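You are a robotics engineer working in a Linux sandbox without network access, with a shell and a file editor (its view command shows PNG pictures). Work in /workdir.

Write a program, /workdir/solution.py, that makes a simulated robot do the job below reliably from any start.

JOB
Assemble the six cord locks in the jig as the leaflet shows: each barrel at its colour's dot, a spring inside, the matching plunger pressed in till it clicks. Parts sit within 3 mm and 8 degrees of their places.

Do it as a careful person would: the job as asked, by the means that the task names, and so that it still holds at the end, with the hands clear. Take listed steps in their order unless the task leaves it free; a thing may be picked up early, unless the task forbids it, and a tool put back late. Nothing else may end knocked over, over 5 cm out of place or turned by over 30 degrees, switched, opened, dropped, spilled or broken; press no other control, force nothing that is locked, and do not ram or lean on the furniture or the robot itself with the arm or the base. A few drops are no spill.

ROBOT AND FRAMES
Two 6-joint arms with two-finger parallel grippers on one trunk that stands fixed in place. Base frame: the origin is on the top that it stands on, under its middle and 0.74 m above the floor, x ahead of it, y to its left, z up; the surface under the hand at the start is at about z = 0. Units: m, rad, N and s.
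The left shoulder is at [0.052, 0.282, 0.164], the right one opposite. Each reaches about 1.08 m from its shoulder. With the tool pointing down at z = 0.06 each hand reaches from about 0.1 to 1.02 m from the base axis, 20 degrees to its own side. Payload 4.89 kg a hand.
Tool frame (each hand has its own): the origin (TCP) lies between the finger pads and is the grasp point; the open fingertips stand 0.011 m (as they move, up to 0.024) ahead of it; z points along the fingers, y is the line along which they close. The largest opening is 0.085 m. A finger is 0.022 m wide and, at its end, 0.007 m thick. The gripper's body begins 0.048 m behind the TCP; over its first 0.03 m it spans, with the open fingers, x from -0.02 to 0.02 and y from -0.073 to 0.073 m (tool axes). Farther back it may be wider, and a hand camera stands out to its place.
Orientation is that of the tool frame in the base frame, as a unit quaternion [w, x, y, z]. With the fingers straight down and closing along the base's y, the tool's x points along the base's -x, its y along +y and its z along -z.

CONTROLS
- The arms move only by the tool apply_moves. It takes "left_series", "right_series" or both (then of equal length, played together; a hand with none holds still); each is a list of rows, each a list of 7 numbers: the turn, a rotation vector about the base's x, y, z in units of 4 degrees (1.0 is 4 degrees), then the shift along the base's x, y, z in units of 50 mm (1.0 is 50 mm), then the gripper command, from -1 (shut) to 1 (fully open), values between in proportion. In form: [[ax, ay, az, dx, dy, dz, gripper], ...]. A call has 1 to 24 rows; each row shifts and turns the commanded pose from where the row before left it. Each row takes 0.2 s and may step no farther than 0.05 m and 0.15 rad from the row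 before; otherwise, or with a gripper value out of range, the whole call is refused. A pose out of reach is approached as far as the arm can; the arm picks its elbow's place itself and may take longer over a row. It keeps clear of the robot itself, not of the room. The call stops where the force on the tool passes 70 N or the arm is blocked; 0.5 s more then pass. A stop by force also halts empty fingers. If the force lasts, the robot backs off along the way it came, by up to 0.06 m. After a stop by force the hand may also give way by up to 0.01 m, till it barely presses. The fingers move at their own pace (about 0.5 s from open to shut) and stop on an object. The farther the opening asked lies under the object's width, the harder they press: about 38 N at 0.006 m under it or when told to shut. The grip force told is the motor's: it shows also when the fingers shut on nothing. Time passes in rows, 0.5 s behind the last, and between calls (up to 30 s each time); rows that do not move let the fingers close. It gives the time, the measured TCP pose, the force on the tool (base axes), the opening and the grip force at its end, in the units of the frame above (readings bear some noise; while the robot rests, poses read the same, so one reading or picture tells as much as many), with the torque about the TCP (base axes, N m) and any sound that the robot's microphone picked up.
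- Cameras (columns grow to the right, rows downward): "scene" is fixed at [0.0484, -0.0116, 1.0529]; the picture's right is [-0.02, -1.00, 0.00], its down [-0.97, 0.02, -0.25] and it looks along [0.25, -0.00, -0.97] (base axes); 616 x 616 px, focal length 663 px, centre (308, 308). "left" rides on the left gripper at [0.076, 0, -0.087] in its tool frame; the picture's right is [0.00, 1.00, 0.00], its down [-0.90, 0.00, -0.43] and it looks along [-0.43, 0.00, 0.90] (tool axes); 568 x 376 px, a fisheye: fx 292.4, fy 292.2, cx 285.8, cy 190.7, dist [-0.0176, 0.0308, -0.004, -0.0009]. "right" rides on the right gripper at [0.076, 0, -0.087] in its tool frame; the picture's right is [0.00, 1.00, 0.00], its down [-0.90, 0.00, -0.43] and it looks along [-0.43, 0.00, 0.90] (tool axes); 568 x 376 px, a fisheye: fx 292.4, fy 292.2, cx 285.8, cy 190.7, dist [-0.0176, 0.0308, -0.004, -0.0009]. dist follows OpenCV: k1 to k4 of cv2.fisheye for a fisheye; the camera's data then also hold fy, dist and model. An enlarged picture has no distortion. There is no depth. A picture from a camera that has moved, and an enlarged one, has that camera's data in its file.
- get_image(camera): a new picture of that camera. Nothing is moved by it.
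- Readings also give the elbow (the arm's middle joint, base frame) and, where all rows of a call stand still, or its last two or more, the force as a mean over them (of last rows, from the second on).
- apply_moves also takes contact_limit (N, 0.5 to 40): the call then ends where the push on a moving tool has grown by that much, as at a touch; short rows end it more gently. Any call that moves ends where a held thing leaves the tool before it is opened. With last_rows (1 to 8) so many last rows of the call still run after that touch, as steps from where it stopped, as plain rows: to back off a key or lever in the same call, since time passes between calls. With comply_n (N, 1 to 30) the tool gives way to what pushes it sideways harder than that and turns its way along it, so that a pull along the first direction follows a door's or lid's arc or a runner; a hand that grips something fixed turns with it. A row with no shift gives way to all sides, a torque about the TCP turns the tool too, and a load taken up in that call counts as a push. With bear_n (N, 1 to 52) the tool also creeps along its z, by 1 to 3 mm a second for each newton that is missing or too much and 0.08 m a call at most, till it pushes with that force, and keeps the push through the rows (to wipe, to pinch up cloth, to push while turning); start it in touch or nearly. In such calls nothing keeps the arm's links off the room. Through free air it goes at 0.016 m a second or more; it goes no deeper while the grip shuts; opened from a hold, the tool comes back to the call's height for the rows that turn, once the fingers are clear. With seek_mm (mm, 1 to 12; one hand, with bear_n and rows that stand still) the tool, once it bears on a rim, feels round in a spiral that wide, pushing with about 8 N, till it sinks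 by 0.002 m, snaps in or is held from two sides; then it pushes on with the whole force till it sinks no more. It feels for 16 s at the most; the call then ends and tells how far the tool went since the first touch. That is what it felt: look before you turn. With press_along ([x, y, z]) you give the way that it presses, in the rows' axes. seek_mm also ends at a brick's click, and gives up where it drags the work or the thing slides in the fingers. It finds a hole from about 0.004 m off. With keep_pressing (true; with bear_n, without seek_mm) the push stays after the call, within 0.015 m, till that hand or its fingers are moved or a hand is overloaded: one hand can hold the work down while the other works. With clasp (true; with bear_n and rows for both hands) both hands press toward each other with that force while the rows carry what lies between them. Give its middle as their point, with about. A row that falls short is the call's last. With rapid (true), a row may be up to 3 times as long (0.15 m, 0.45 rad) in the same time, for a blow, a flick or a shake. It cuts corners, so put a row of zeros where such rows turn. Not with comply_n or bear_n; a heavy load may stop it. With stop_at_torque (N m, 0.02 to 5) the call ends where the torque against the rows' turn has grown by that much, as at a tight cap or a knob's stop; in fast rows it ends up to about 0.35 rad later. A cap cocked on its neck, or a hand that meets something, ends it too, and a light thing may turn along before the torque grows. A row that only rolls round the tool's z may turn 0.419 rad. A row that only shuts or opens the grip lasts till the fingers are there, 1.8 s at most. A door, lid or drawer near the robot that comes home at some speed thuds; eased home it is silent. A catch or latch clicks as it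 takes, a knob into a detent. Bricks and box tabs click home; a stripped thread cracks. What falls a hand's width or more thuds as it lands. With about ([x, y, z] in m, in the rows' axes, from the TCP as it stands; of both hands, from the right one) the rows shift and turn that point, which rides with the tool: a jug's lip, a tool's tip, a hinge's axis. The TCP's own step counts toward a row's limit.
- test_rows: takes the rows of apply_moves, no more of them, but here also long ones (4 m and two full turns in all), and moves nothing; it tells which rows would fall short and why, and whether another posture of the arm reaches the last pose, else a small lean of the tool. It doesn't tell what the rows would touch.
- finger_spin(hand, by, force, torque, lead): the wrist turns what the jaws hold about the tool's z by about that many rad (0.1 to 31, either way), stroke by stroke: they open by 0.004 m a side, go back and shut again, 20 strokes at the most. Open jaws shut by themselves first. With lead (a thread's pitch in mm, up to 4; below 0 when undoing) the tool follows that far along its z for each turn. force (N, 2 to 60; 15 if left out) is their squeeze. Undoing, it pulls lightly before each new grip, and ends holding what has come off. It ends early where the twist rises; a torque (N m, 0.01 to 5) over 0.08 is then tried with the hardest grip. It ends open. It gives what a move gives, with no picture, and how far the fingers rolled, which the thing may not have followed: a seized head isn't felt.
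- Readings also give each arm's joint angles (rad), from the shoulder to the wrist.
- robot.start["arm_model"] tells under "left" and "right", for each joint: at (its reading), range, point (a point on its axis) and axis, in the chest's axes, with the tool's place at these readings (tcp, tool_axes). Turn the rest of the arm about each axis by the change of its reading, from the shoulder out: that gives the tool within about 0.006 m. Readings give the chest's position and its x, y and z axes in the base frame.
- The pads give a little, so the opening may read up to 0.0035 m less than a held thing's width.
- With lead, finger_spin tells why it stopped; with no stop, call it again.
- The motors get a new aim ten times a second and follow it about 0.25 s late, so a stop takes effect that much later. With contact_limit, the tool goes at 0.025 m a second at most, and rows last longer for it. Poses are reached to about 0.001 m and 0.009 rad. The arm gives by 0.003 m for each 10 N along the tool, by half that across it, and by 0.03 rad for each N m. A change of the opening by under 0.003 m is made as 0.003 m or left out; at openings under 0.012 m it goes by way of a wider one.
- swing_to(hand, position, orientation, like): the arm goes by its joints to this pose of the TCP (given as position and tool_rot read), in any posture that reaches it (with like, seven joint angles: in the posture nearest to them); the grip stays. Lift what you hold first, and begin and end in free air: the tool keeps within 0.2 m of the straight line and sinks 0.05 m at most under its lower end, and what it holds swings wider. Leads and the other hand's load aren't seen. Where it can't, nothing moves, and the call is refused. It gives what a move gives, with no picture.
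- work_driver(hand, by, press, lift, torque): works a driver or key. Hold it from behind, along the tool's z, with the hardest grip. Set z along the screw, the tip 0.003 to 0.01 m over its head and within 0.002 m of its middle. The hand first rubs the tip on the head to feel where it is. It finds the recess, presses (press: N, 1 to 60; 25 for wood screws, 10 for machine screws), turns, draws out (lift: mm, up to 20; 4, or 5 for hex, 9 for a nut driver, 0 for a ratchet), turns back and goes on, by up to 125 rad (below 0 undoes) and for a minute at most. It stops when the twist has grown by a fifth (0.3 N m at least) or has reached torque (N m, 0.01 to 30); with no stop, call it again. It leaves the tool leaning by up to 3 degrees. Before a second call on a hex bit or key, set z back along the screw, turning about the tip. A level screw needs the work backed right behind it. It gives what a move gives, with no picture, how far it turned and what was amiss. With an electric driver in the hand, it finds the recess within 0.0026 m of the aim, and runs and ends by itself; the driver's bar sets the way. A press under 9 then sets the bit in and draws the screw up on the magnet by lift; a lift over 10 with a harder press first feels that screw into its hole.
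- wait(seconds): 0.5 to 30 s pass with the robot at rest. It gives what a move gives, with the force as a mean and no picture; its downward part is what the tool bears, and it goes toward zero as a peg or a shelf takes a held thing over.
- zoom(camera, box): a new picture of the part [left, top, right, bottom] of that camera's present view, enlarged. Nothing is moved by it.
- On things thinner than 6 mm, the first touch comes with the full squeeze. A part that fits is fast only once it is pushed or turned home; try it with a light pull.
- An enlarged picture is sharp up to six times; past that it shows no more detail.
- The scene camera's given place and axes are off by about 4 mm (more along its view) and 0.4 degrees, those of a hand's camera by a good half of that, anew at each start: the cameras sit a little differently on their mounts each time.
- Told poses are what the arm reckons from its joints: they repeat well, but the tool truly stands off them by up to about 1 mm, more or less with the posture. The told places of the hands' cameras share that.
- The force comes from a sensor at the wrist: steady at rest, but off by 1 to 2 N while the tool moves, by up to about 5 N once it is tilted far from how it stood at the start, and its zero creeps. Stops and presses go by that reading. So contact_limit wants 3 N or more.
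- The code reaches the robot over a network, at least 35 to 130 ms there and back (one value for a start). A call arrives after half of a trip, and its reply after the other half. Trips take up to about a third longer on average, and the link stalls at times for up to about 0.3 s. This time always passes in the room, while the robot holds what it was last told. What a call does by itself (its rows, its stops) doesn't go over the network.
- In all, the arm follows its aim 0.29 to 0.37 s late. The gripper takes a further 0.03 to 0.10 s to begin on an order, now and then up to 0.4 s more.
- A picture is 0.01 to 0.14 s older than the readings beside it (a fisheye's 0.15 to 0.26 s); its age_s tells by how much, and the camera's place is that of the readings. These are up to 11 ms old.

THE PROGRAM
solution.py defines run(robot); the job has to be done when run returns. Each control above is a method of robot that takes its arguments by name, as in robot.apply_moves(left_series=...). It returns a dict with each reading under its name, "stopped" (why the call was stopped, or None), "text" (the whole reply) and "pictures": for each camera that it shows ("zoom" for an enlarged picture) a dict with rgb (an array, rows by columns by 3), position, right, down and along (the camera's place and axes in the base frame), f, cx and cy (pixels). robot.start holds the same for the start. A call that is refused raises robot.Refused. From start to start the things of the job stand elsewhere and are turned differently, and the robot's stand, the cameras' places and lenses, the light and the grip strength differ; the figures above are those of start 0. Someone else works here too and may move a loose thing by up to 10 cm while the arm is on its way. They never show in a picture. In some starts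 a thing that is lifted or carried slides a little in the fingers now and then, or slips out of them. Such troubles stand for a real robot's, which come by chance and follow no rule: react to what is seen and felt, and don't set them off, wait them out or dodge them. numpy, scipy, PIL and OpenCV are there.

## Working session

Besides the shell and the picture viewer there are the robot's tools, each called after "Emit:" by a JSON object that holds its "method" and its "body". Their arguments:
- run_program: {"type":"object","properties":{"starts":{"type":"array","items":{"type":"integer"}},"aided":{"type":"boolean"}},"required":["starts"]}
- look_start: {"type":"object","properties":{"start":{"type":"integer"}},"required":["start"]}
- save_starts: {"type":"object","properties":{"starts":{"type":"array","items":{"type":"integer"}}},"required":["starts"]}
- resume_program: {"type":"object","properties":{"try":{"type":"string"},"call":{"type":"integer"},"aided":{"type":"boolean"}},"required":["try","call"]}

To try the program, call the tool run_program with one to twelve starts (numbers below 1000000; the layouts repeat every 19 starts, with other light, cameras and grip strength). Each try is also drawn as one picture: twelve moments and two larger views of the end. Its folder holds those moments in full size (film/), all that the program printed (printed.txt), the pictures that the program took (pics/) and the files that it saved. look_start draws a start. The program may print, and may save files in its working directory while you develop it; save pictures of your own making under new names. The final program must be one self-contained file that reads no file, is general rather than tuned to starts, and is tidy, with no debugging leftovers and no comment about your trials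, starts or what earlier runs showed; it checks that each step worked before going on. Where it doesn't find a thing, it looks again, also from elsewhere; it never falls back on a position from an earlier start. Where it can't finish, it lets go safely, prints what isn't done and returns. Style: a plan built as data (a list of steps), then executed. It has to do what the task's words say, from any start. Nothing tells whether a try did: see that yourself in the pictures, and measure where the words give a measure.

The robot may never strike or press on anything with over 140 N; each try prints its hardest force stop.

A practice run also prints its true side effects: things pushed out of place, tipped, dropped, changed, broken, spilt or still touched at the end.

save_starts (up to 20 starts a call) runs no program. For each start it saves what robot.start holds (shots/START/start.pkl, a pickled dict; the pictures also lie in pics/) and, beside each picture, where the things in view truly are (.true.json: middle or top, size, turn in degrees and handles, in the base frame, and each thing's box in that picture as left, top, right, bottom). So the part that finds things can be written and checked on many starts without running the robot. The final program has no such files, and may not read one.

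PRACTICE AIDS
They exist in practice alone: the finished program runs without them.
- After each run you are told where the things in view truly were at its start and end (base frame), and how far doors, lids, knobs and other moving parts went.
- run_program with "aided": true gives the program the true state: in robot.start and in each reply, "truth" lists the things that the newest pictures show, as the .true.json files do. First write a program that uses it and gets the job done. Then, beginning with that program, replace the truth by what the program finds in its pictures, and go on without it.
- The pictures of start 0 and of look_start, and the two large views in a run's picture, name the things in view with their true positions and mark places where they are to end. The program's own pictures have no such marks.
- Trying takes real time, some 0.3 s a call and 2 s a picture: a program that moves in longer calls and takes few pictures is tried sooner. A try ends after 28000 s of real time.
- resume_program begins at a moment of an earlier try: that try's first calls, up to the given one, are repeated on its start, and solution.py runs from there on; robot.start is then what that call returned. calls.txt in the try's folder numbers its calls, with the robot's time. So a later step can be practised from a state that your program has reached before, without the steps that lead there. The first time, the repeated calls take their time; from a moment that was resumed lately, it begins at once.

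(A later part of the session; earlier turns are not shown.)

```bash
cd /workdir && cat dev_p2.py && cat src/j_work.py && cat src/d_motion.py
```

```text
def DEBUG(s): print(s)
def DESC(T): return ""
HELD=np.array([[0.9396926207849684, -1.3514614088131954e-16, -0.3420201433256686, 0.0020807385860476812], [-1.343296011602772e-16, -0.9999999999989997, 0.0, -2.7755575615628914e-17], [-0.34202014332532654, 5.3442409171395367e-17, -0.9396926207859082, 0.02382172313483863], [0.0, 0.0, 0.0, 1.0]])
def run(robot):
    np.set_printoptions(precision=1,suppress=True)
    robot.start["pictures"]=dict(left=None, right=None)
    hand = Hand(robot, "left", dict(robot.start), print)
    hand.asked = 0.0149-0.0045; hand.adrift=True
    take = hand.take_in; log=[]; stops=[]
    def loud(reply):
        r=take(reply); log.append(f"{reply['t']:.1f} {hand.pose[:3,3]*1000} yaw {split_yaw(hand.pose[:3,:3])[0]/DEG:.1f} F {hand.read('force')} T {hand.read('torque')} gap {hand.gap} {(r or '')[-100:]}")
        if r and 'passed its limit' in r: stops.append(log[-2:])
        return r
    hand.take_in = loud
    home=shifted(hand.pose,-6.8*MM*Z); rng=np.random.default_rng(1); stalls=twists=fails=0
    for k in range(90):
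        hand.move(shifted(hand.aim,0.02*Z if k else 0.012*Z))
        ax=(home@HELD)[:3,3]; T=pose(ax+[*rng.uniform(-0.4*MM,0.4*MM,2),0],turn(Z*rng.uniform(-3,0.5)*DEG))@shifted(home,-ax)
        hand.move(shifted(T,0.014*Z))
        hand.move(T,stride=3*MM,contact_limit=4); hand.rest()
        if hand.pose[2,3]-T[2,3]>2.5*MM:
            stalls+=1; start=hand.pose; turned=0; axis=(start@HELD)[:3,3]
            for a in TWISTS:
                hand.bear(8,3+int(abs(a-turned)/(3*DEG)),a-turned,about=(axis-hand.pose[:3,3]).tolist()); turned=a; twists+=1
                if hand.pose[2,3]<start[2,3]-1.5*MM: break
            else: fails+=1
        if hand.read('finger_force')<4: break
    print(k,'stalls',stalls,'twists',twists,'fails',fails,'stops',len(stops))
    for s in stops[:6]: print(s)
    open('log.txt','w').write('\n'.join(log))


# ---------------------------------------------------------------- the hands at work

SQUEEZE = {BARREL: 4.5 * MM, SPRING: 3 * MM, PLUNGER: 6 * MM}
TOUCH, FEEL, PRESSES = 4, 8, (20, 35, 50)
TWISTS = np.array([6, -6, 12, -12, 18, -18, 0]) * DEG
MOST_SHORT, MOST_SKEW = 2.5 * MM, 3.5 * DEG


class Bench:
    """Both hands and what they know of the table.  One works while the other is parked."""

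    def __init__(self, robot):
        readings = dict(robot.start)
        self.table = Table()
        self.hands = {name: Hand(robot, name, readings, self.table.note_snap) for name in SIDE}
        self.hand = self.hands["right"]
        self.load = self.grasp = None
        self.failed = []            # tool poses at which a grasp went wrong
        self.empty = []             # places where a part seemed to be and was not
        self.given_up = Counter()   # parts that a whole search did not find
        self.count = Counter()

    # -- moving and looking

    def use(self, name):
        if name != self.hand.name:
            self.park()
            self.hand = self.hands[name]

    def park(self):
        self.travel(park_pose(self.hand.name))

    def travel(self, T):
        hand, load = self.hand, None
        if self.load:
            load = np.c_[carry(self.grasp.held, Box(pose(), self.load.kind.half).corners()), np.full(8, 2 * MM)]
        for _ in range(2):
            route = Room(self.table, hand.name).route(hand.aim, T, hand.gap, load)
            if not route:
                break
            hand.trail = [hand.aim, *route]
            if hand.follow(route) or hand.is_at(T):
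                break
        self.check_grip()
        if not hand.is_at(T):
            if posture := arm_posture(hand.name, T):
                self.table.barred[hand.name].append(posture[0])
            raise Trouble("the arm fell short" if route else "there is no free way for the arm")

    def lower(self, T):
        """Comes down gently to the pose, or till something is felt; returns how far above the pose that is."""
        self.hand.move(T, stride=3 * MM, contact_limit=TOUCH)
        self.hand.rest()
        self.check_grip()
        return self.hand.pose[2, 3] - T[2, 3]

    def lower_to(self, level):
        return self.lower(shifted(self.hand.aim, (level - self.hand.aim[2, 3]) * Z))

    def lift(self, height=HOVER):
        self.hand.move(shifted(self.hand.aim, height * Z))
        self.check_grip()

    def check_grip(self):
        hand = self.hand
        if self.load and (hand.read("finger_force") < 12 or abs(hand.gap - self.grasp.width) > 1.2 * MM): DEBUG(f'weak gap {hand.gap * 1000:.1f} asked {hand.asked * 1000:.1f} F {hand.read("finger_force")}')
        if self.load and hand.read("finger_force") < 4 and hand.gap < hand.asked + MM:
            self.load = None
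            raise Trouble("it is not in the fingers")
        if self.load and abs(hand.gap - self.grasp.width) > 3 * MM:
            self.grasp.width = hand.gap
            raise Trouble("it has turned in the fingers")

    def look(self, points=None):
        view = self.hand.look(points)
        view.body = body_solids({name: hand.pose for name, hand in self.hands.items()})
        return view

    def look_at(self, points, slants, distances, **wishes):
        point, slants = np.mean(points, 0), np.array(slants) * DEG
        name, T = vantage(self.table, self.hands, self.hand.name, point, slants, distances, **wishes)
        self.use(name)
        self.travel(T)
        return self.look(points)

    def vary(self, what, *choices):
        """The next of these choices, so that a repeated look is from elsewhere."""
        self.count[what] += 1
        return choices[(self.count[what] - 1) % len(choices)]

    # -- finding things

    def get_ready(self):
        """Parks the hands, calibrates their cameras, and finds the leaflet that stands in their way."""
        inward, views = self.vary("park", 0, 0.3, -0.2), []
        for hand in self.hands.values():
            hand.grip(FULL_GAP)
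            hand.move(shifted(hand.aim, max(0, 0.43 - hand.aim[2, 3]) * Z))
            hand.move(park_pose(hand.name, inward))
        for hand in self.hands.values():
            hand.gains *= white_balance(hand.look())
            mount, share = measure_mount(hand.look(carry(hand.pose, [[0, 0.06, 0.012], [0, -0.06, 0.012]])))
            DEBUG(f'gains {hand.gains * 100} mount {(mount - CAMERA_MOUNT)[:3, 3] * 1000} {share:.2f}')
            if share > hand.mount_share:
                hand.mount, hand.mount_share = mount, share
            views.append(hand.look())
        for hand in self.hands.values():
            hand.move(park_pose(hand.name))
        if min(hand.mount_share for hand in self.hands.values()) < 0.6 and self.count["park"] < 3:
            raise Trouble("the fingers do not show well")
        self.table.find_leaflet(views)

    def tile(self, x, y, half, **how):
        return self.look_at(np.array([[x + dx, y + dy, 0] for dx, dy in product((-half, half), repeat=2)]), **how)

    def look_round(self, place):
        """Notes what lies near this place by now."""
        slants = self.vary("round", [0, 15], [20, 0], [-20, 0])
        self.table.notice(self.tile(*place[:2], 0.08, slants=slants, distances=[0.3, 0.38]))

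    def survey(self):
        """Looks over the whole table and notes afresh what lies where."""
        table, views, aside = self.table, [], self.vary("survey", 0, 0.04, -0.04)
        for k, y in enumerate((-0.46, -0.23, 0.0, 0.21, 0.42)[::-SIDE[self.hand.name]]):
            for x, slant in ((0.15, -15), (0.43, 12))[::1 if k % 2 else -1]:
                with suppress(Trouble):
                    views.append(self.tile(x, y + aside, 0.15, slants=[slant, 0], distances=[0.47, 0.55], yaw=0))
        if table.jig is None:
            rough = table.find_jig(views)
            view = self.look_at(carry(rough, 1.15 * DOTS), [0, 12], [0.26, 0.33], yaw=heading(rough[:3, 0]))
            dots = [seat.dot(view, behind_fingers(view)) for seat in table.seats]
            jig, share = fit(rough, dots, [4 * MM, 4 * MM, 0, 0, 0, 0.03])
            DEBUG(f'jig {(jig - rough)[:3, 3] * 1000} {jig[:3, 3] * 1000} {heading(jig[:3, 0]) / DEG:.1f} {share:.2f}')
            if share < 0.6:
                raise Trouble("the jig's dots do not show well")
            table.jig = jig
        table.find_racks(views)
        table.find_tray(views)
        table.parts = []
        for view in views:
            table.notice(view)
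        DEBUG(f'survey {len(views)} views {len(table.parts)} parts racks {len(table.racks)} tray {table.tray is not None} lacking {dict(self.lacking())}')

    def candidates(self):
        return [part for part in self.table.parts if sum(apart(part.place, place) < 0.01 for place in self.empty) < 2]

    def lacking(self):
        """How many parts of each colour are nowhere known."""
        return Counter(colour for _, colour in self.table.wanted()) - Counter(part.colour for part in self.candidates())

    def search(self):
        """Looks for the parts that are lacking: over the table, into the seats, then closely and from all sides."""
        table, near = self.table, self.hand.aim[:3, 3]
        self.survey()
        for seat in sorted(table.seats, key=lambda seat: apart(seat.frame(table.jig, BARREL)[:3, 3], near)):
            if seat.due and seat.colour_of(seat.due) in self.lacking():
                self.note(seat, len(seat.holds))
        places = np.array(list(product(np.arange(0.06, 0.62, 0.17), np.arange(-0.6, 0.7, 0.17), [0])))
        places = sorted(places[table.covers(places)], key=lambda place: apart(place, near))
        for some, half in ((places[:6], 0.1), (table.grey_places(), 0.055), (places[6:], 0.1)):
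            for slant, (x, y, _) in product((5, 25, -25), some):
                if not self.lacking() - self.given_up:
                    return
                DEBUG(f'search {x:.2f} {y:.2f} for {dict(self.lacking())}')
                with suppress(Trouble):
                    yaw = heading((x + 0.2, y)) if slant > 5 else 0
                    table.notice(self.tile(x, y, half, slants=[slant, 0], distances=[0.34, 0.45, 0.55], yaw=yaw))
        self.given_up = self.lacking()
        self.count["vain search"] += 1

    def inspect(self, part, again=True):
        """Looks at a part from two sides, again if it was off their middle, and notes how it lies."""
        look = partial(self.look_at, around(part.place, 0.018), [25, -25, 12, 35, -35, 0], [0.21, 0.27, 0.35, 0.45])
        first = look()
        second = look(aspect=lambda toward: crowding(np.linalg.norm(toward - unit(first.eye - part.place)), 0.2, 0.7))
        found = identify(self.table, part, [first, second])
        DEBUG(f'inspect {part} -> {found} {found.place * 1000} axis {found.pose[:3, 2] * 10} x {found.pose[:3, 0] * 10} q {found.quality:.2f}')
        self.table.parts.remove(part)
        if found.quality < (0.4 if found.kind is SPRING else 0.6):
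            self.empty.append(part.place)
            raise Trouble(f"the {part} is not where it seemed to be")
        self.table.parts.append(found)
        if again and apart(found.place, part.place) > 9 * MM:
            return self.inspect(found, again=False)
        if found.kind is BARREL:
            self.find_open_end(found)
        return found

    def find_open_end(self, barrel):
        """Turns what is known of a barrel so that its top is its open end."""
        flip = pose(axes=turn(X * np.pi))
        for _ in range(2):
            end, slants = barrel.pose[:3, 2], [0, 12] if barrel.upright else [50, -50, 38, -38]
            with suppress(Trouble):
                view = self.look_at(around(barrel.place + 0.013 * end, 0.014), slants, [0.2, 0.27, 0.35],
                                    yaw=heading(end), aspect=lambda toward: crowding(toward @ end, 0.5, 0.6))
                barrel.pose = barrel.pose if is_hollow(view, barrel) else barrel.pose @ flip
                return
            barrel.pose = barrel.pose @ flip

    def mishaps(self, part):
        """How often something went wrong near this part."""
        return sum(apart(place, part.place) < 0.03 for place in self.empty + [T[:3, 3] for T in self.failed])

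    def choose(self, seat):
        """The part to move for this seat, well located: one that lies in the way, else the surest that suits."""
        kind, colour = seat.due, seat.colour_of(seat.due)
        for part in self.candidates():
            if apart(part.place, seat.frame(self.table.jig, kind)[:3, 3]) < 0.022:
                return self.inspect(part)
        while parts := [p for p in self.candidates() if p.colour == colour and (p.kind is kind or not p.sure)]:
            part = min(parts, key=lambda p: (p.kind is not kind, self.mishaps(p), not p.sure, -p.quality))
            part = part if part.sure and not self.mishaps(part) else self.inspect(part)
            if part.kind is kind:
                return part
        if self.count["vain search"] < 2:
            self.given_up, self.empty = Counter(), []
            self.table.parts = [part for part in self.table.parts if part.colour != colour]
        raise Trouble(f"no {colour} {kind.name} is to be found")

    def look_into(self, seat, turned):
        points = around(seat.frame(self.table.jig, BARREL)[:3, 3] + 0.015 * Z, 0.013)
        return self.look_at(points, [0], [0.18, 0.24, 0.32], yaw=split_yaw(self.hand.aim[:3, :3])[0] + turned)

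    def note(self, seat, expected):
        """Looks into a seat and notes what it holds; returns whether that is the expected number of parts."""
        for turned in (0, np.pi / 2):
            kinds, poses = seat_content(self.table, seat, self.look_into(seat, turned))
            seat.cocked = kinds is None and seat.due is PLUNGER
            if kinds is not None and (len(kinds) >= expected or turned):
                seat.holds, seat.clicked = kinds, seat.clicked and PLUNGER in kinds
                seat.seen.update(poses)
                return len(kinds) == expected
        return False

    # -- handling parts

    def reach_for(self, part, grasp):
        """Brings the open fingers round the part as a last look shows it; returns that part and the pose aimed at."""
        self.failed.append(grasp.tool)
        self.use(grasp.hand)
        self.hand.grip(grasp.opening)
        up = unit(Z - grasp.tool[2, 1] * grasp.tool[:3, 1])
        self.travel(shifted(grasp.tool, HOVER * up))
        seen = refit(self.table, part, self.look(around(part.place, 0.018)))
        DEBUG(f'refit {(seen.place - part.place) * 1000} {rotvec(seen.pose[:3, :3] @ part.pose[:3, :3].T)[2] / DEG:.0f} q {seen.quality:.2f}')
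        self.table.parts.remove(part)
        if seen.quality < 0.6:
            self.empty.append(part.place)
            raise Trouble(f"the {part} is no longer there")
        tool = seen.pose @ inverse(part.pose) @ grasp.tool
        self.hand.move(shifted(tool, 0.6 * HOVER * up))
        short = self.lower(tool)
        if short > 1.5 * MM:
            self.table.parts.append(replace(seen, sure=False))
< truncated lines 291-408 >
...ame).route(hand.aim, park_pose(hand.name), hand.gap) is None:
            DEBUG('retrace')
            hand.retrace()

    # -- the steps of the plan

    def fit_part(self, seat):
        """Brings the part that is due into the seat, or at least to where it is better to take."""
        kind = seat.due
        if self.lacking() - self.given_up:
            self.search()
        if seat.due is not kind:
            return
        if seat.cocked:
            return self.settle(seat)
        part = self.choose(seat)
        planner = Planner(self.table, part, self.hand.name, self.failed)
        suits = part.kind is kind and part.colour == seat.colour_of(kind)
        grasp = planner.plan(seat) if suits else planner.to_table(seat)
        if grasp.cost == np.inf and not self.mishaps(part):
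            self.failed.append(part.pose)
            raise Trouble(f"the {part} cannot be gripped where it lies")
        if grasp.cost == np.inf:
            return self.drag(part, planner.way_out())
        DEBUG(f'{part} for {seat.index} at {part.place * 1000} {grasp.hand} c{grasp.cost:.1f} {DESC(grasp.tool)}>{DESC(grasp.goal @ inverse(grasp.held))} {"" if grasp.direct else "STAGE"}')
        self.pick(part, grasp)
        if not grasp.direct:
            return self.lay_down(grasp.goal)
        self.insert(seat)
        if not self.note(seat, len(seat.holds) + 1):
            raise Trouble("it does not sit in its seat")

    def stand_over(self, tips, yaws, gap):
        """Brings a hand above the pose that puts its fingertips here, at one of the yaws; returns that pose."""
        rooms = {name: Room(self.table, name) for name in SIDE}
        now, options = split_yaw(self.hand.aim[:3, :3])[0], []
        for name, yaw in product(SIDE, yaws):
            tool = pose(tips + tip(gap) * Z, tool_axes(yaw))
            cost = rooms[name].arm_cost(tool, gap) + hand_cost(name, self.hand.name, tips) + 0.1 * abs(wrap(yaw - now))
            options.append((cost, name, tool))
        _, name, tool = min(options, key=lambda option: option[0])
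        self.use(name)
        self.hand.grip(gap)
        self.travel(shifted(tool, (0.07 - tips[2]) * Z))
        return tool

    def touch_plunger(self, seat):
        """Sets the shut fingertips on the plunger."""
        top = seat.frame(self.table.jig, PLUNGER)[:3, 3] + PLUNGER.half[2] * Z
        self.lower(shifted(self.stand_over(top, np.arange(4) * np.pi / 2, 0.0), -3 * MM * Z))

    def settle(self, seat):
        """Rights a cocked plunger with a light push or, if that has not helped, takes it out again."""
        home = seat.frame(self.table.jig, PLUNGER)
        DEBUG('settle')
        if self.vary(seat, True, False):
            self.touch_plunger(seat)
            self.hand.bear(FEEL, 8)
            self.lift()
        else:
            self.lower(self.stand_over(home[:3, 3], heading(home[:3, 0]) + np.array([0, np.pi]), 0.04))
            self.hand.grip(6 * MM)
            if self.hand.gap < 8 * MM:
                seat.holds, seat.cocked = (), False
                raise Trouble("no plunger stands in the seat")
            self.load = Part(PLUNGER, seat.colour, home)
            self.grasp = Grasp(held=inverse(self.hand.pose) @ home, width=self.hand.gap)
            self.lift()
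            self.put_aside()
        self.note(seat, len(KINDS))

    def press(self, seat):
        """Presses the plunger, harder and harder, till it clicks."""
        self.touch_plunger(seat)
        for force in PRESSES:
            if not seat.clicked:
                self.hand.bear(force, 8)
                DEBUG(f'press {seat.index} force {force} {self.hand.read("force")} z {(self.hand.pose[2, 3] - tip(0)) * 1000:.1f} {seat.clicked}')
        self.lift(0.025)
        if not seat.clicked:
            raise Trouble("it did not click")

    def straighten(self, seat, kind):
        """Turns a seated part that stands askew in its play."""
        seen, width = seat.seen[kind], 2 * kind.half[1]
        tips = seen[:3, 3] + (kind.handle[0] - MM) * Z
        tool = self.stand_over(tips, heading(seen[:3, 0]) + np.array([0, np.pi]), width + 8 * MM)
        if self.lower(tool) < 3 * MM:
            # A seated part cannot give way to the first pad that meets it, so the jaws close in small steps.
            for spare in (4.7 * MM, 1.4 * MM, -2 * MM):
                self.hand.grip(width + spare)
            self.hand.move(pose(tool[:3, 3], turn(Z * -seat.skew(self.table.jig, kind)) @ tool[:3, :3]))
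            self.hand.grip(width + 8 * MM)
        self.lift()
        self.note(seat, len(seat.holds))

    def check(self, seat):
        seat.checked = self.note(seat, len(KINDS))
        if not seat.checked:
            raise Trouble("the lock does not show as it should")


# ---------------------------------------------------------------- the plan

MOST_TRIES, PATIENCE = 16, 4
PREPARING, BARRELS, SPRINGS, PLUNGERS, CHECKING, FINISHING = range(6)


@dataclass
class Step:
    """Something to do, the test of whether it is done, and the step that has to be done before."""
    stage: int
    name: str
    action: Callable
    is_done: Callable
    after: object = None
    tries: int = 0

    def is_due(self):
        return self.tries < MOST_TRIES and not self.is_done() and (self.after is None or self.after.is_done())

    def rank(self):
        """A step that keeps failing lets the others of its stage go first, as they may clear its way."""
        return self.stage, self.tries // PATIENCE


def make_plan(bench):
    """The steps in the leaflet's order."""
    table = bench.table
    ready = Step(PREPARING, "get ready", bench.get_ready, lambda: table.leaflet is not None)
    survey = Step(PREPARING, "find the jig and the parts", bench.survey, lambda: table.jig is not None, ready)
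    clear = Step(FINISHING, "clear the hands", bench.park, lambda: bench.hand.is_at(park_pose(bench.hand.name)))

    def steps_for(seat):
        where = f"in seat {seat.index + 1}"

        def fitting(stage, kind, after):
            return Step(stage, f"set the {kind.name} {where}", partial(bench.fit_part, seat),
                        lambda: kind in seat.holds, after)

        def straightening(kind, after):
            return Step(after.stage, f"straighten the {kind.name} {where}", partial(bench.straighten, seat, kind),
                        lambda: kind in seat.seen and abs(seat.skew(table.jig, kind)) < MOST_SKEW, after)

        barrel = fitting(BARRELS, BARREL, survey)
        spring = fitting(SPRINGS, SPRING, barrel)
        plunger = fitting(PLUNGERS, PLUNGER, spring)
        press = Step(PLUNGERS, f"press the plunger {where}", partial(bench.press, seat), lambda: seat.clicked, plunger)
        check = Step(CHECKING, f"check the lock {where}", partial(bench.check, seat), lambda: seat.checked, press)
        return [barrel, straightening(BARREL, barrel), spring, plunger, straightening(PLUNGER, plunger), press, check]

    work = [step for seat in table.seats for step in steps_for(seat)]
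    return sorted([ready, survey, *work, clear], key=Step.rank)


def run(robot):
    bench = Bench(robot)
    plan = make_plan(bench)
    while step := min(filter(Step.is_due, plan), key=Step.rank, default=None):
        step.tries += 1
        try:
            step.action()
        except Exception as trouble:    # whatever went wrong, the hand is made safe before the next attempt
            print(f"{step.name}: {trouble}")
            bench.recover()
    undone = [step.name for step in plan if not step.is_done()]
    print("Not done: " + "; ".join(undone) if undone else "All six cord locks are assembled.")


# ---------------------------------------------------------------- moving the hands

ROW_SHIFT, ROW_TURN, MOST_ROWS = 0.05, 4 * DEG, 24
STRIDE, SWIVEL = 0.04, 0.14


def split_yaw(axes):
    """A tool orientation as a yaw and the tilt (a rotation vector) that is left."""
    yaw = heading(axes[:, 1]) - np.pi / 2
    return yaw, rotvec(turn(Z * -yaw) @ axes @ tool_axes(0).T)


def line(a, b, laps=0, stride=STRIDE):
    """Poses from a (left out) to b, a row apart; the yaw goes so many laps the long way round."""
    (yaw, tilt), (end_yaw, end_tilt) = split_yaw(a[:3, :3]), split_yaw(b[:3, :3])
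    spin = wrap(end_yaw - yaw) + 2 * np.pi * laps
    step = b[:3, 3] - a[:3, 3]
    count = int(max(np.linalg.norm(step) / stride, np.hypot(spin, np.linalg.norm(end_tilt - tilt)) / SWIVEL)) + 1
    return [pose(a[:3, 3] + s * step, turn(Z * (yaw + s * spin)) @ turn(tilt + s * (end_tilt - tilt)) @ tool_axes(0))
            for s in np.arange(1, count + 1) / count]


class Hand:
    """One arm with its gripper and camera.  It reports where it is when a snap is heard."""

    def __init__(self, robot, name, readings, report_snap):
        self.robot, self.name, self.readings, self.report_snap = robot, name, readings, report_snap
        self.lens = robot.start["pictures"][name]
        self.mount, self.mount_share, self.gains = CAMERA_MOUNT, 0.0, np.ones(3, np.float32)
        self.aim = self.pose
        self.trail = []         # the poses of its last route
        self.asked = FULL_GAP
        self.rested = True
        self.adrift = False     # after a push, the commanded pose is not known till the next free move

    def read(self, what):
        return self.readings[f"{self.name}_{what}"]

    @property
    def pose(self):
        w, *xyz = self.read("tool_rot")
        return pose(self.read("position"), Rotation.from_quat([*xyz, w]).as_matrix())

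    @property
    def gap(self):
        return self.read("finger_gap")

    def take_in(self, reply):
        self.readings.update(reply)
        if "snap" in str(reply.get("heard")):
            self.report_snap(self.read("position"))
        return reply["stopped"]

    def send(self, rows, **options):
        """Plays the rows; returns why they were stopped, if they were."""
        grip = float(np.clip(2 * self.asked / FULL_GAP - 1, -1, 1))
        series = [[*map(float, row), grip] for row in rows]
        self.rested = False
        return self.take_in(self.robot.apply_moves(**{f"{self.name}_series": series}, **options))

    def follow(self, poses, **options):
        """Goes through the poses, or as far as it gets; returns why it was stopped, if it was."""
        for first in range(0, len(poses), MOST_ROWS):
            rows, aim = [], self.aim
            for T in poses[first:first + MOST_ROWS]:
                # The robot takes three decimals; what is rounded off goes into the next row.
                row = np.round([*rotvec(T[:3, :3] @ aim[:3, :3].T) / ROW_TURN, *(T[:3, 3] - aim[:3, 3]) / ROW_SHIFT], 3)
                aim = pose(aim[:3, 3] + row[3:] * ROW_SHIFT, turn(row[:3] * ROW_TURN) @ aim[:3, :3])
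                rows.append(row)
            stopped = self.send(rows, **options)
            if stopped or self.adrift or not self.is_at(aim):
                self.rest()
            astray = stopped or not self.is_at(aim)
            if astray and not stopped and not self.adrift: DEBUG(f'SHORT {self.name} aim {aim[:3, 3] * 1000} {DESC(aim)} is {self.pose[:3, 3] * 1000} {DESC(self.pose)} J {np.round(self.read("joint angles"), 2).tolist()}')
            self.aim = self.pose if astray or self.adrift else aim
            self.adrift = "contact_limit" in options and bool(stopped or self.adrift)
            if astray:
                return stopped

    def is_at(self, T):
        error = inverse(T) @ self.pose
        return np.linalg.norm(error[:3, 3]) < 3 * MM and np.linalg.norm(rotvec(error[:3, :3])) < 2 * DEG

    def move(self, T, stride=STRIDE, **options):
        return self.follow(line(self.aim, T, stride=stride), **options)

    def retrace(self):
        """Goes back along its last route."""
        nearest = np.argmin([np.linalg.norm(T - self.aim) for T in self.trail])
        self.follow(line(self.aim, self.trail[nearest]) + self.trail[:nearest][::-1])

    def bear(self, force, rows, twist=0.0, **options):
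        """Pushes straight down with this force while it twists."""
        self.send([[0, 0, twist / rows / ROW_TURN, 0, 0, 0]] * rows, bear_n=force, press_along=[0, 0, -1], **options)
        self.aim, self.adrift = self.pose, True

    def grip(self, gap):
        if gap != self.asked:
            self.asked = gap
            self.send([[0] * 6])

    def nip(self, gap, most_push):
        """Closes toward this gap in small steps, till the jaws hold something or the hand is pushed."""
        calm = np.array(self.read("force"))
        while self.asked > gap and self.read("finger_force") < 12:
            self.grip(self.asked - 3.3 * MM)
            DEBUG(f'nip asked {self.asked * 1000:.1f} gap {self.gap * 1000:.1f} F {self.read("finger_force")} {self.read("force")}')
            if np.linalg.norm(self.read("force") - calm) > most_push:
                break

    def rest(self):
        if not self.rested:
            self.take_in(self.robot.wait(seconds=0.5))
            self.rested = True

    def blind_view(self, tool=None):
        """What the camera would cover from this pose, without a picture taken."""
        return View(self.lens, self.pose if tool is None else tool, self.mount, self.gap)

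    def look(self, points=None):
        """A picture: the whole of it, or enlarged to hold these points."""
        self.rest()
        if points is None:
            picture = self.robot.get_image(camera=self.name)["pictures"][self.name]
        else:
            view = self.blind_view()
            pixels = view.project(points)
            half = np.clip(np.ptp(pixels, axis=0).max() / 2, view.size[0] / 12, view.size[1] / 2 - 1)
            middle = np.clip((pixels.min(0) + pixels.max(0)) / 2, half, view.size - half)
            box = [int(v) for v in (*(middle - half), *(middle + half))]
            picture = self.robot.zoom(camera=self.name, box=box)["pictures"]["zoom"]
        told = Rotation.from_matrix(np.c_[picture["right"], picture["down"], picture["along"]]).as_matrix()
        tool = pose(self.read("position"), told @ CAMERA_MOUNT[:3, :3].T)
        drift = inverse(self.aim) @ tool
        self.aim = self.aim @ pose(drift[:3, 3] / 2, turn(rotvec(drift[:3, :3]) / 2))
        picture = dict(picture, rgb=picture["rgb"] * self.gains)
        return View(picture, tool, self.mount, self.gap, None if points is None else np.mean(points, 0))


def viewpoint(point, yaw, slant, distance):
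    """The tool pose whose camera sees the point clear of the fingers, this far off the plumb line."""
    off_axis = 13 * DEG
    axes = tool_axes(yaw, off_axis - slant)
    sight = axes @ [-np.sin(off_axis), 0, np.cos(off_axis)]
    return pose(point - distance * sight - axes @ CAMERA_MOUNT[:3, 3], axes)


def park_pose(name, inward=0.0):
    """High above the table, the shoulder turned inward by this angle."""
    azimuth = -SIDE[name] * inward
    return pose(arm_base(name) + turn(Z * azimuth) @ [0.32, -SIDE[name] * ARM_OFFSET, 0.58], tool_axes(azimuth))
```

```bash
cd /workdir && ls runs | tail -5 && head -c 14000 runs/063_start272/log.txt
```

```text
061_start284
061_start287
061_start288
062_start272
063_start272
290.4 [295.1 138.3  67.9] yaw -90.5 F [1.2, 2.4, -1.1] T [-0.32, 0.16, -0.09] gap 0.015 
291.4 [295.2 138.3  67.8] yaw -90.5 F [0.9, 2.0, -1.3] T [-0.28, 0.11, -0.07] gap 0.015 
292.3 [295.2 138.4  62.6] yaw -92.9 F [1.3, 1.2, -1.3] T [-0.2, 0.19, -0.08] gap 0.015 
294.0 [295.4 138.3  52.3] yaw -92.9 F [0.3, 1.9, -1.1] T [-0.31, 0.07, -0.03] gap 0.015 by as much as was asked; the commanded pose now lies on the row's line, as far along as the tool got
295.1 [295.4 138.3  52.4] yaw -92.9 F [0.6, 2.1, -1.0] T [-0.32, 0.08, -0.04] gap 0.015 
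296.8 [295.2 138.1  48.4] yaw -87.3 F [-1.4, 1.7, 5.7] T [-0.26, 0.14, -0.13] gap 0.015 
297.7 [295.1 139.1  65.8] yaw -87.1 F [0.5, 1.7, -0.7] T [-0.23, 0.08, -0.08] gap 0.015 
298.7 [295.1 139.1  65.8] yaw -87.1 F [0.5, 1.9, -0.8] T [-0.25, 0.07, -0.07] gap 0.015 
299.6 [295.8 138.   62.9] yaw -92.1 F [0.2, 1.8, -1.0] T [-0.26, 0.02, -0.01] gap 0.015 
301.3 [295.6 137.9  49. ] yaw -92.1 F [0.5, 2.2, -1.0] T [-0.29, 0.06, -0.03] gap 0.015 
302.4 [295.6 137.9  49.1] yaw -92.1 F [0.6, 2.6, -1.1] T [-0.36, 0.08, -0.05] gap 0.015 
303.2 [295.3 138.1  68.8] yaw -92.1 F [0.7, 2.1, -1.4] T [-0.31, 0.1, -0.08] gap 0.015 
304.1 [295.7 137.7  63.3] yaw -91.5 F [0.2, 1.9, -0.1] T [-0.23, 0.05, -0.03] gap 0.015 
305.8 [295.4 138.   48.9] yaw -91.5 F [0.5, 2.3, -0.4] T [-0.31, 0.09, -0.04] gap 0.015 
306.9 [295.4 138.   48.9] yaw -91.5 F [0.7, 2.0, -0.3] T [-0.24, 0.11, -0.05] gap 0.015 
307.8 [295.  138.1  69.1] yaw -91.5 F [0.9, 1.3, -1.4] T [-0.2, 0.12, -0.06] gap 0.015 
308.7 [295.2 138.   63. ] yaw -91.5 F [0.2, 1.6, -0.7] T [-0.22, 0.04, -0.04] gap 0.015 
310.4 [294.9 138.1  48.9] yaw -91.5 F [0.2, 1.8, -0.7] T [-0.25, 0.02, -0.03] gap 0.015 
311.4 [294.9 138.1  48.9] yaw -91.5 F [0.4, 1.9, -1.0] T [-0.27, 0.04, -0.04] gap 0.015 
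312.5 [294.5 138.3  69. ] yaw -91.5 F [1.2, 2.3, -1.3] T [-0.36, 0.18, -0.11] gap 0.015 
313.3 [294.7 138.2  62.8] yaw -92.3 F [0.9, 2.6, -1.4] T [-0.36, 0.11, -0.06] gap 0.015 
315.0 [295.  138.   48.5] yaw -92.4 F [0.6, 2.7, -0.6] T [-0.37, 0.05, -0.05] gap 0.015 
316.1 [295.  138.   48.5] yaw -92.4 F [0.3, 2.4, -0.9] T [-0.34, 0.03, -0.04] gap 0.015 
317.0 [294.9 138.3  68.8] yaw -92.4 F [0.9, 2.2, -1.4] T [-0.32, 0.13, -0.08] gap 0.015 
317.9 [294.9 136.9  63.2] yaw -91.9 F [1.1, 1.7, -0.7] T [-0.23, 0.16, -0.05] gap 0.015 
319.4 [295.2 137.4  56. ] yaw -91.9 F [0.8, 2.2, -0.8] T [-0.3, 0.13, -0.08] gap 0.015 by as much as was asked; the commanded pose now lies on the row's line, as far along as the tool got
320.5 [295.3 137.5  56. ] yaw -91.9 F [0.8, 2.3, -0.9] T [-0.31, 0.13, -0.07] gap 0.015 
322.2 [294.9 137.5  48.4] yaw -85.9 F [0.9, 3.1, 8.4] T [-0.23, 0.18, -0.13] gap 0.015 
323.0 [294.8 137.6  65.3] yaw -85.8 F [0.5, 1.8, -1.5] T [-0.25, 0.06, -0.07] gap 0.015 
324.1 [294.8 137.6  65.4] yaw -85.8 F [0.3, 1.7, -1.5] T [-0.24, 0.05, -0.06] gap 0.015 
325.0 [294.9 137.6  62.2] yaw -90.9 F [0.0, 1.8, -0.3] T [-0.24, 0.0, -0.04] gap 0.015 
326.7 [294.8 137.8  48.6] yaw -90.8 F [0.7, 1.9, -0.4] T [-0.3, 0.07, -0.04] gap 0.015 
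327.7 [294.8 137.8  48.6] yaw -90.8 F [0.3, 2.3, 0.2] T [-0.31, 0.05, -0.04] gap 0.015 
328.6 [294.8 137.8  68.4] yaw -90.8 F [1.0, 1.7, -0.6] T [-0.21, 0.15, -0.08] gap 0.015 
329.5 [294.9 137.8  63.1] yaw -90.3 F [1.1, 1.8, -0.8] T [-0.27, 0.17, -0.07] gap 0.015 
331.6 [294.7 138.1  48.4] yaw -90.3 F [1.0, 2.0, -0.2] T [-0.25, 0.11, -0.08] gap 0.015 by as much as was asked; the commanded pose now lies on the row's line, as far along as the tool got
332.7 [294.7 138.   48.5] yaw -90.3 F [0.7, 2.4, -0.2] T [-0.3, 0.11, -0.07] gap 0.015 
333.5 [294.7 138.1  68.9] yaw -90.4 F [0.4, 2.6, -0.6] T [-0.35, 0.06, -0.06] gap 0.015 
334.6 [294.7 138.1  68.7] yaw -90.3 F [0.4, 2.5, -0.7] T [-0.35, 0.07, -0.06] gap 0.015 
335.5 [296.1 139.1  62.5] yaw -91.4 F [0.2, 0.9, -0.6] T [-0.13, 0.02, -0.02] gap 0.015 
337.0 [295.7 138.5  55.6] yaw -91.3 F [0.7, 2.5, -1.1] T [-0.41, 0.14, -0.07] gap 0.015 by as much as was asked; the commanded pose now lies on the row's line, as far along as the tool got
338.1 [295.7 138.5  55.6] yaw -91.3 F [1.0, 2.6, -1.0] T [-0.39, 0.13, -0.08] gap 0.015 
339.7 [294.9 138.7  48.7] yaw -87.4 F [0.0, 2.6, -0.9] T [-0.32, 0.04, -0.05] gap 0.015 its limit at 94 N (the readings are from after the stop); the commanded pose is now the measured one
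340.6 [294.8 138.4  68.5] yaw -87.3 F [0.5, 1.7, -1.0] T [-0.23, 0.08, -0.08] gap 0.015 
341.6 [295.  138.3  68.3] yaw -87.3 F [0.7, 1.9, -1.3] T [-0.27, 0.09, -0.09] gap 0.015 
342.5 [295.2 138.   63. ] yaw -90.1 F [1.1, 2.1, -0.9] T [-0.31, 0.14, -0.09] gap 0.015 
344.4 [295.2 138.4  49.8] yaw -90.0 F [1.2, 1.6, -0.6] T [-0.13, 0.15, -0.06] gap 0.015 by as much as was asked; the commanded pose now lies on the row's line, as far along as the tool got
345.5 [295.2 138.4  50. ] yaw -90.0 F [1.5, 1.9, -0.4] T [-0.17, 0.21, -0.09] gap 0.015 
346.4 [295.3 137.5  69.9] yaw -90.1 F [1.0, 2.2, -1.7] T [-0.34, 0.15, -0.08] gap 0.015 
347.5 [295.3 137.9  69.8] yaw -90.0 F [1.0, 2.2, -1.9] T [-0.35, 0.15, -0.09] gap 0.015 
348.4 [295.4 137.8  62.2] yaw -91.3 F [0.6, 1.6, -0.1] T [-0.2, 0.09, -0.04] gap 0.015 
349.9 [295.1 138.2  54.2] yaw -91.3 F [0.7, 2.3, -0.9] T [-0.34, 0.11, -0.08] gap 0.015 by as much as was asked; the commanded pose now lies on the row's line, as far along as the tool got
351.0 [295.1 138.2  54.2] yaw -91.3 F [0.6, 2.2, -1.0] T [-0.33, 0.11, -0.08] gap 0.015 
352.7 [295.2 138.   48.4] yaw -85.5 F [-1.3, 3.0, 8.7] T [-0.19, 0.32, -0.2] gap 0.015 
353.6 [294.3 138.   65.8] yaw -85.3 F [0.5, 2.5, -1.3] T [-0.38, 0.08, -0.06] gap 0.015 
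354.7 [294.5 138.   65.9] yaw -85.3 F [0.6, 2.4, -1.5] T [-0.38, 0.09, -0.07] gap 0.015 
355.5 [295.8 138.   62.8] yaw -90.3 F [0.0, 2.4, -0.2] T [-0.31, 0.01, -0.05] gap 0.015 
357.2 [295.2 137.9  48.6] yaw -90.2 F [0.6, 1.9, -0.8] T [-0.29, 0.11, -0.06] gap 0.015 
358.3 [295.2 137.9  48.6] yaw -90.4 F [0.5, 1.8, -0.6] T [-0.25, 0.09, -0.04] gap 0.015 
359.2 [295.1 138.2  68.4] yaw -90.4 F [1.2, 1.1, -1.2] T [-0.17, 0.16, -0.1] gap 0.015 
360.1 [295.2 138.   62.7] yaw -91.9 F [0.1, 3.0, -0.7] T [-0.4, 0.02, -0.03] gap 0.015 
361.8 [295.1 138.   48.7] yaw -91.9 F [-0.3, 1.5, 0.0] T [-0.25, -0.05, -0.01] gap 0.015 
362.8 [295.1 138.   48.7] yaw -91.9 F [-0.1, 1.6, -0.2] T [-0.27, -0.01, -0.02] gap 0.015 
363.8 [294.7 138.1  68.6] yaw -91.9 F [0.8, 2.1, -1.7] T [-0.33, 0.12, -0.06] gap 0.015 
364.7 [295.  138.1  62.6] yaw -90.7 F [0.4, 1.4, -0.3] T [-0.18, 0.05, -0.03] gap 0.015 
366.4 [294.9 138.1  48.6] yaw -90.8 F [1.2, 1.9, 0.1] T [-0.31, 0.14, -0.07] gap 0.015 
367.5 [294.9 138.1  48.6] yaw -90.8 F [0.8, 1.9, -0.3] T [-0.31, 0.1, -0.06] gap 0.015 
368.4 [294.9 138.3  68.2] yaw -90.8 F [0.3, 1.7, -1.4] T [-0.26, 0.05, -0.03] gap 0.015 
369.3 [295.3 138.   62.5] yaw -90.8 F [1.0, 2.0, 0.2] T [-0.24, 0.13, -0.08] gap 0.015 
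370.8 [295.5 137.2  55. ] yaw -90.9 F [0.2, 1.9, -1.4] T [-0.29, 0.03, -0.03] gap 0.015 by as much as was asked; the commanded pose now lies on the row's line, as far along as the tool got
371.8 [295.5 137.2  54.9] yaw -90.8 F [0.1, 1.8, -1.2] T [-0.27, 0.04, -0.04] gap 0.015 
373.6 [295.3 137.6  48.4] yaw -85.7 F [1.8, 1.4, 0.4] T [-0.28, 0.11, -0.06] gap 0.015 ts limit at 115 N (the readings are from after the stop); the commanded pose is now the measured one
374.5 [295.  137.6  68.9] yaw -85.7 F [0.4, 2.4, -1.3] T [-0.36, 0.04, -0.09] gap 0.015 
375.6 [295.  137.6  68.8] yaw -85.7 F [0.5, 2.5, -1.0] T [-0.35, 0.06, -0.09] gap 0.015 
376.4 [295.3 138.7  62.2] yaw -90.7 F [0.4, 1.6, -1.1] T [-0.25, 0.06, -0.06] gap 0.015 
378.1 [295.4 138.   48.6] yaw -90.9 F [0.4, 0.9, 1.0] T [-0.28, 0.03, 0.0] gap 0.015 
379.2 [295.4 138.   48.6] yaw -90.9 F [0.2, 1.2, 1.2] T [-0.3, 0.02, -0.01] gap 0.015 
380.1 [295.3 138.4  68.7] yaw -90.9 F [0.1, 2.6, -1.2] T [-0.38, 0.02, -0.07] gap 0.015 
380.9 [295.3 138.3  62.1] yaw -90.9 F [0.9, 2.1, -0.6] T [-0.28, 0.11, -0.08] gap 0.015 
382.6 [295.1 138.3  49. ] yaw -90.9 F [0.2, 1.7, 0.4] T [-0.37, 0.05, -0.02] gap 0.015 
383.7 [295.1 138.3  49. ] yaw -90.9 F [0.2, 1.9, 0.5] T [-0.41, 0.03, -0.01] gap 0.015 
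384.6 [295.1 138.2  68.3] yaw -90.9 F [0.8, 1.7, -1.4] T [-0.29, 0.12, -0.09] gap 0.015 
385.5 [295.4 138.2  62.2] yaw -90.9 F [0.4, 2.5, -0.8] T [-0.35, 0.04, -0.05] gap 0.015 
387.6 [295.2 138.   48.6] yaw -90.9 F [-0.1, 2.0, 0.3] T [-0.25, 0.06, -0.04] gap 0.015 by as much as was asked; the commanded pose now lies on the row's line, as far along as the tool got
388.6 [295.2 138.   48.6] yaw -90.9 F [0.3, 2.3, -0.1] T [-0.28, 0.09, -0.05] gap 0.015 
389.5 [295.2 137.9  68.6] yaw -90.9 F [0.7, 2.4, -0.7] T [-0.32, 0.11, -0.08] gap 0.015 
390.6 [295.2 138.   68.4] yaw -90.9 F [0.7, 2.3, -1.0] T [-0.32, 0.11, -0.08] gap 0.015 
391.5 [295.4 137.9  63. ] yaw -90.4 F [0.3, 2.4, -0.1] T [-0.31, 0.03, -0.04] gap 0.015 
393.1 [295.1 137.9  48.6] yaw -90.4 F [0.1, 2.2, -0.6] T [-0.33, 0.15, -0.07] gap 0.015 
394.2 [295.2 137.8  48.5] yaw -90.4 F [0.1, 2.6, -0.6] T [-0.36, 0.09, -0.06] gap 0.015 
395.1 [294.9 137.8  68.7] yaw -90.4 F [0.2, 2.4, -1.1] T [-0.37, 0.03, -0.04] gap 0.015 
396.0 [296.2 138.5  62.8] yaw -91.3 F [0.7, 1.9, -1.8] T [-0.32, 0.1, -0.05] gap 0.015 
397.5 [296.  138.2  56.1] yaw -91.3 F [-0.4, 2.5, -0.5] T [-0.39, -0.03, -0.02] gap 0.015 by as much as was asked; the commanded pose now lies on the row's line, as far along as the tool got
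398.5 [296.  138.3  56.1] yaw -91.3 F [-0.1, 2.8, -0.6] T [-0.4, -0.02, -0.03] gap 0.015 
400.2 [295.  138.4  48.6] yaw -85.7 F [-1.6, -1.7, -0.2] T [-0.47, 0.15, -0.07] gap 0.015 
401.1 [295.2 138.3  67.5] yaw -85.7 F [0.5, 2.4, -1.0] T [-0.34, 0.07, -0.05] gap 0.015 
402.2 [295.2 138.3  67.4] yaw -85.7 F [0.1, 2.6, -1.2] T [-0.39, 0.02, -0.04] gap 0.015 
403.1 [295.4 138.4  62.2] yaw -91.1 F [0.2, 2.6, 0.0] T [-0.33, 0.02, -0.04] gap 0.015 
404.9 [295.3 138.2  50.2] yaw -91.0 F [-0.2, 2.0, -1.7] T [-0.34, -0.03, 0.02] gap 0.015 by as much as was asked; the commanded pose now lies on the row's line, as far along as the tool got
405.9 [295.3 138.2  50.2] yaw -91.0 F [-0.4, 2.3, -2.1] T [-0.32, -0.01, 0.02] gap 0.015 
406.8 [295.1 138.1  70.5] yaw -91.1 F [0.6, 2.6, -1.7] T [-0.39, 0.09, -0.08] gap 0.015 
407.9 [295.2 138.2  71.1] yaw -91.1 F [0.4, 1.8, -1.8] T [-0.31, 0.05, -0.08] gap 0.015 
408.8 [295.6 138.3  62.5] yaw -92.7 F [0.6, 2.1, -0.4] T [-0.26, 0.07, -0.05] gap 0.015 
410.3 [295.4 138.   55.1] yaw -92.7 F [-0.3, 3.3, -1.0] T [-0.47, -0.02, -0.01] gap 0.015 by as much as was asked; the commanded pose now lies on the row's line, as far along as the tool got
411.4 [295.5 138.   54.9] yaw -92.7 F [-0.6, 2.8, -1.1] T [-0.42, -0.08, 0.0] gap 0.015 
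413.1 [295.3 138.2  48.5] yaw -86.9 F [-2.8, 2.9, 12.0] T [-0.2, 0.19, -0.12] gap 0.015 
413.9 [295.  138.   64.6] yaw -86.9 F [0.1, 2.0, -1.1] T [-0.28, 0.04, -0.06] gap 0.015 
415.0 [295.  138.   64.6] yaw -86.9 F [0.4, 2.2, -1.3] T [-0.32, 0.07, -0.07] gap 0.015 
415.9 [295.6 137.9  62.5] yaw -90.3 F [0.6, 2.1, -0.7] T [-0.27, 0.08, -0.07] gap 0.015 
417.6 [295.  138.1  48.7] yaw -90.3 F [0.8, 2.1, -1.3] T [-0.31, 0.1, -0.05] gap 0.015 
418.6 [295.  138.   48.8] yaw -90.3 F [0.5, 2.0, -1.3] T [-0.31, 0.09, -0.05] gap 0.015 
419.5 [295.3 138.3  69.1] yaw -90.3 F [0.7, 1.8, -1.4] T [-0.29, 0.07, -0.08] gap 0.015 
420.4 [296.3 137.9  62.4] yaw -91.3 F [1.4, 1.6, -0.2] T [-0.21, 0.18, -0.08] gap 0.015 
422.0 [295.9 137.8  55.6] yaw -91.3 F [1.1, 2.1, -0.3] T [-0.3, 0.19, -0.1] gap 0.015 by as much as was asked; the commanded pose now lies on the row's line, as far along as the tool got
423.0 [295.9 137.8  55.5] yaw -91.3 F [1.1, 2.3, -0.6] T [-0.32, 0.14, -0.09] gap 0.015 
424.7 [295.5 137.8  48.4] yaw -85.5 F [-3.9, 2.7, 14.3] T [-0.17, 0.17, -0.21] gap 0.015 
425.6 [295.2 137.8  63.9] yaw -85.5 F [0.6, 1.5, -0.9] T [-0.22, 0.06, -0.08] gap 0.015 
426.7 [295.3 137.8  64. ] yaw -85.5 F [0.2, 1.7, -1.4] T [-0.26, 0.01, -0.07] gap 0.015 
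427.6 [295.6 138.7  62.2] yaw -91.5 F [1.2, 2.2, -1.2] T [-0.32, 0.14, -0.1] gap 0.015 
429.3 [295.9 138.2  55.1] yaw -91.5 F [0.4, 1.7, -0.3] T [-0.25, 0.08, -0.06] gap 0.015 by as much as was asked; the commanded pose now lies on the row's line, as far along as the tool got
430.4 [295.9 138.2  55.1] yaw -91.5 F [0.8, 2.0, -0.3] T [-0.27, 0.09, -0.06] gap 0.015 
432.1 [295.3 138.   48.4] yaw -85.7 F [-2.5, 2.1, 14.0] T [-0.13, 0.29, -0.17] gap 0.015 
432.9 [295.3 138.9  63.4] yaw -85.5 F [0.5, 2.0, -1.0] T [-0.31, 0.05, -0.07] gap 0.015 
434.0 [295.2 138.8  63.7] yaw -85.5 F [0.3, 2.2, -1.1] T [-0.32, 0.02, -0.06] gap 0.015 
434.9 [294.6 137.7  62.4] yaw -90.1 F [1.1, 2.0, -1.6] T [-0.31, 0.14, -0.07] gap 0.015 
436.4 [294.7 137.5  55.2] yaw -90.0 F [0.2, 1.4, -1.6] T [-0.25, 0.03, -0.04] gap 0.015 by as much as was asked; the commanded pose now lies on the row's line, as far along as the tool got
437.5 [294.7 137.6  55. ] yaw -90.0 F [0.4, 1.3, -1.9] T [-0.26, 0.05, -0.05] gap 0.015 
439.2 [294.7 138.1  48.6] yaw -84.4 F [2.0, 3.0, 8.1] T [-0.18, 0.01, -0.08] gap 0.015 
440.1 [293.1 138.   64.6] yaw -84.2 F [0.7, 1.5, -1.6] T [-0.25, 0.09, -0.09] gap 0.015 
441.1 [293.3 138.   64.7] yaw -84.4 F [0.8, 1.3, -1.6] T [-0.22, 0.1, -0.1] gap 0.015 
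442.0 [296.3 138.1  62.7] yaw -91.0 F [0.0, 2.7, -0.8] T [-0.37, 0.0, -0.02] gap 0.015 
443.8 [295.4 138.1  49.9] yaw -91.0 F [-0.6, 1.9, -0.5] T [-0.29, -0.02, 0.0] gap 0.015 by as much as was asked; the commanded pose now lies on the row's line, as far along as the tool got
444.9 [295.5 138.1  50.4] yaw -91.1 F [-2.8, 1.6, -1.4] T [-0.24, 0.05, -0.01] gap 0.015 
445.8 [295.5 139.1  70.7] yaw -91.1 F [1.4, 2.8, -0.8] T [-0.39, 0.18, -0.1] gap 0.015 
446.8 [295.7 138.2  70.6] yaw -91.0 F [1.4, 2.1, -1.3] T [-0.32, 0.18, -0.09] gap 0.015 
447.7 [295.8 138.3  62.5] yaw -92.6 F [0.9, 2.2, -0.9] T [-0.31, 0.11, -0.05] gap 0.015 
449.3 [295.5 138.3  54.9] yaw -92.6 F [0.2, 1.1, -0.7] T [-0.2, 0.05, -0.04] gap 0.015 by as much as was asked; the commanded pose now lies on the row's line, as far along as the tool got
450.4 [295.6 138.3  55. ] ya
```

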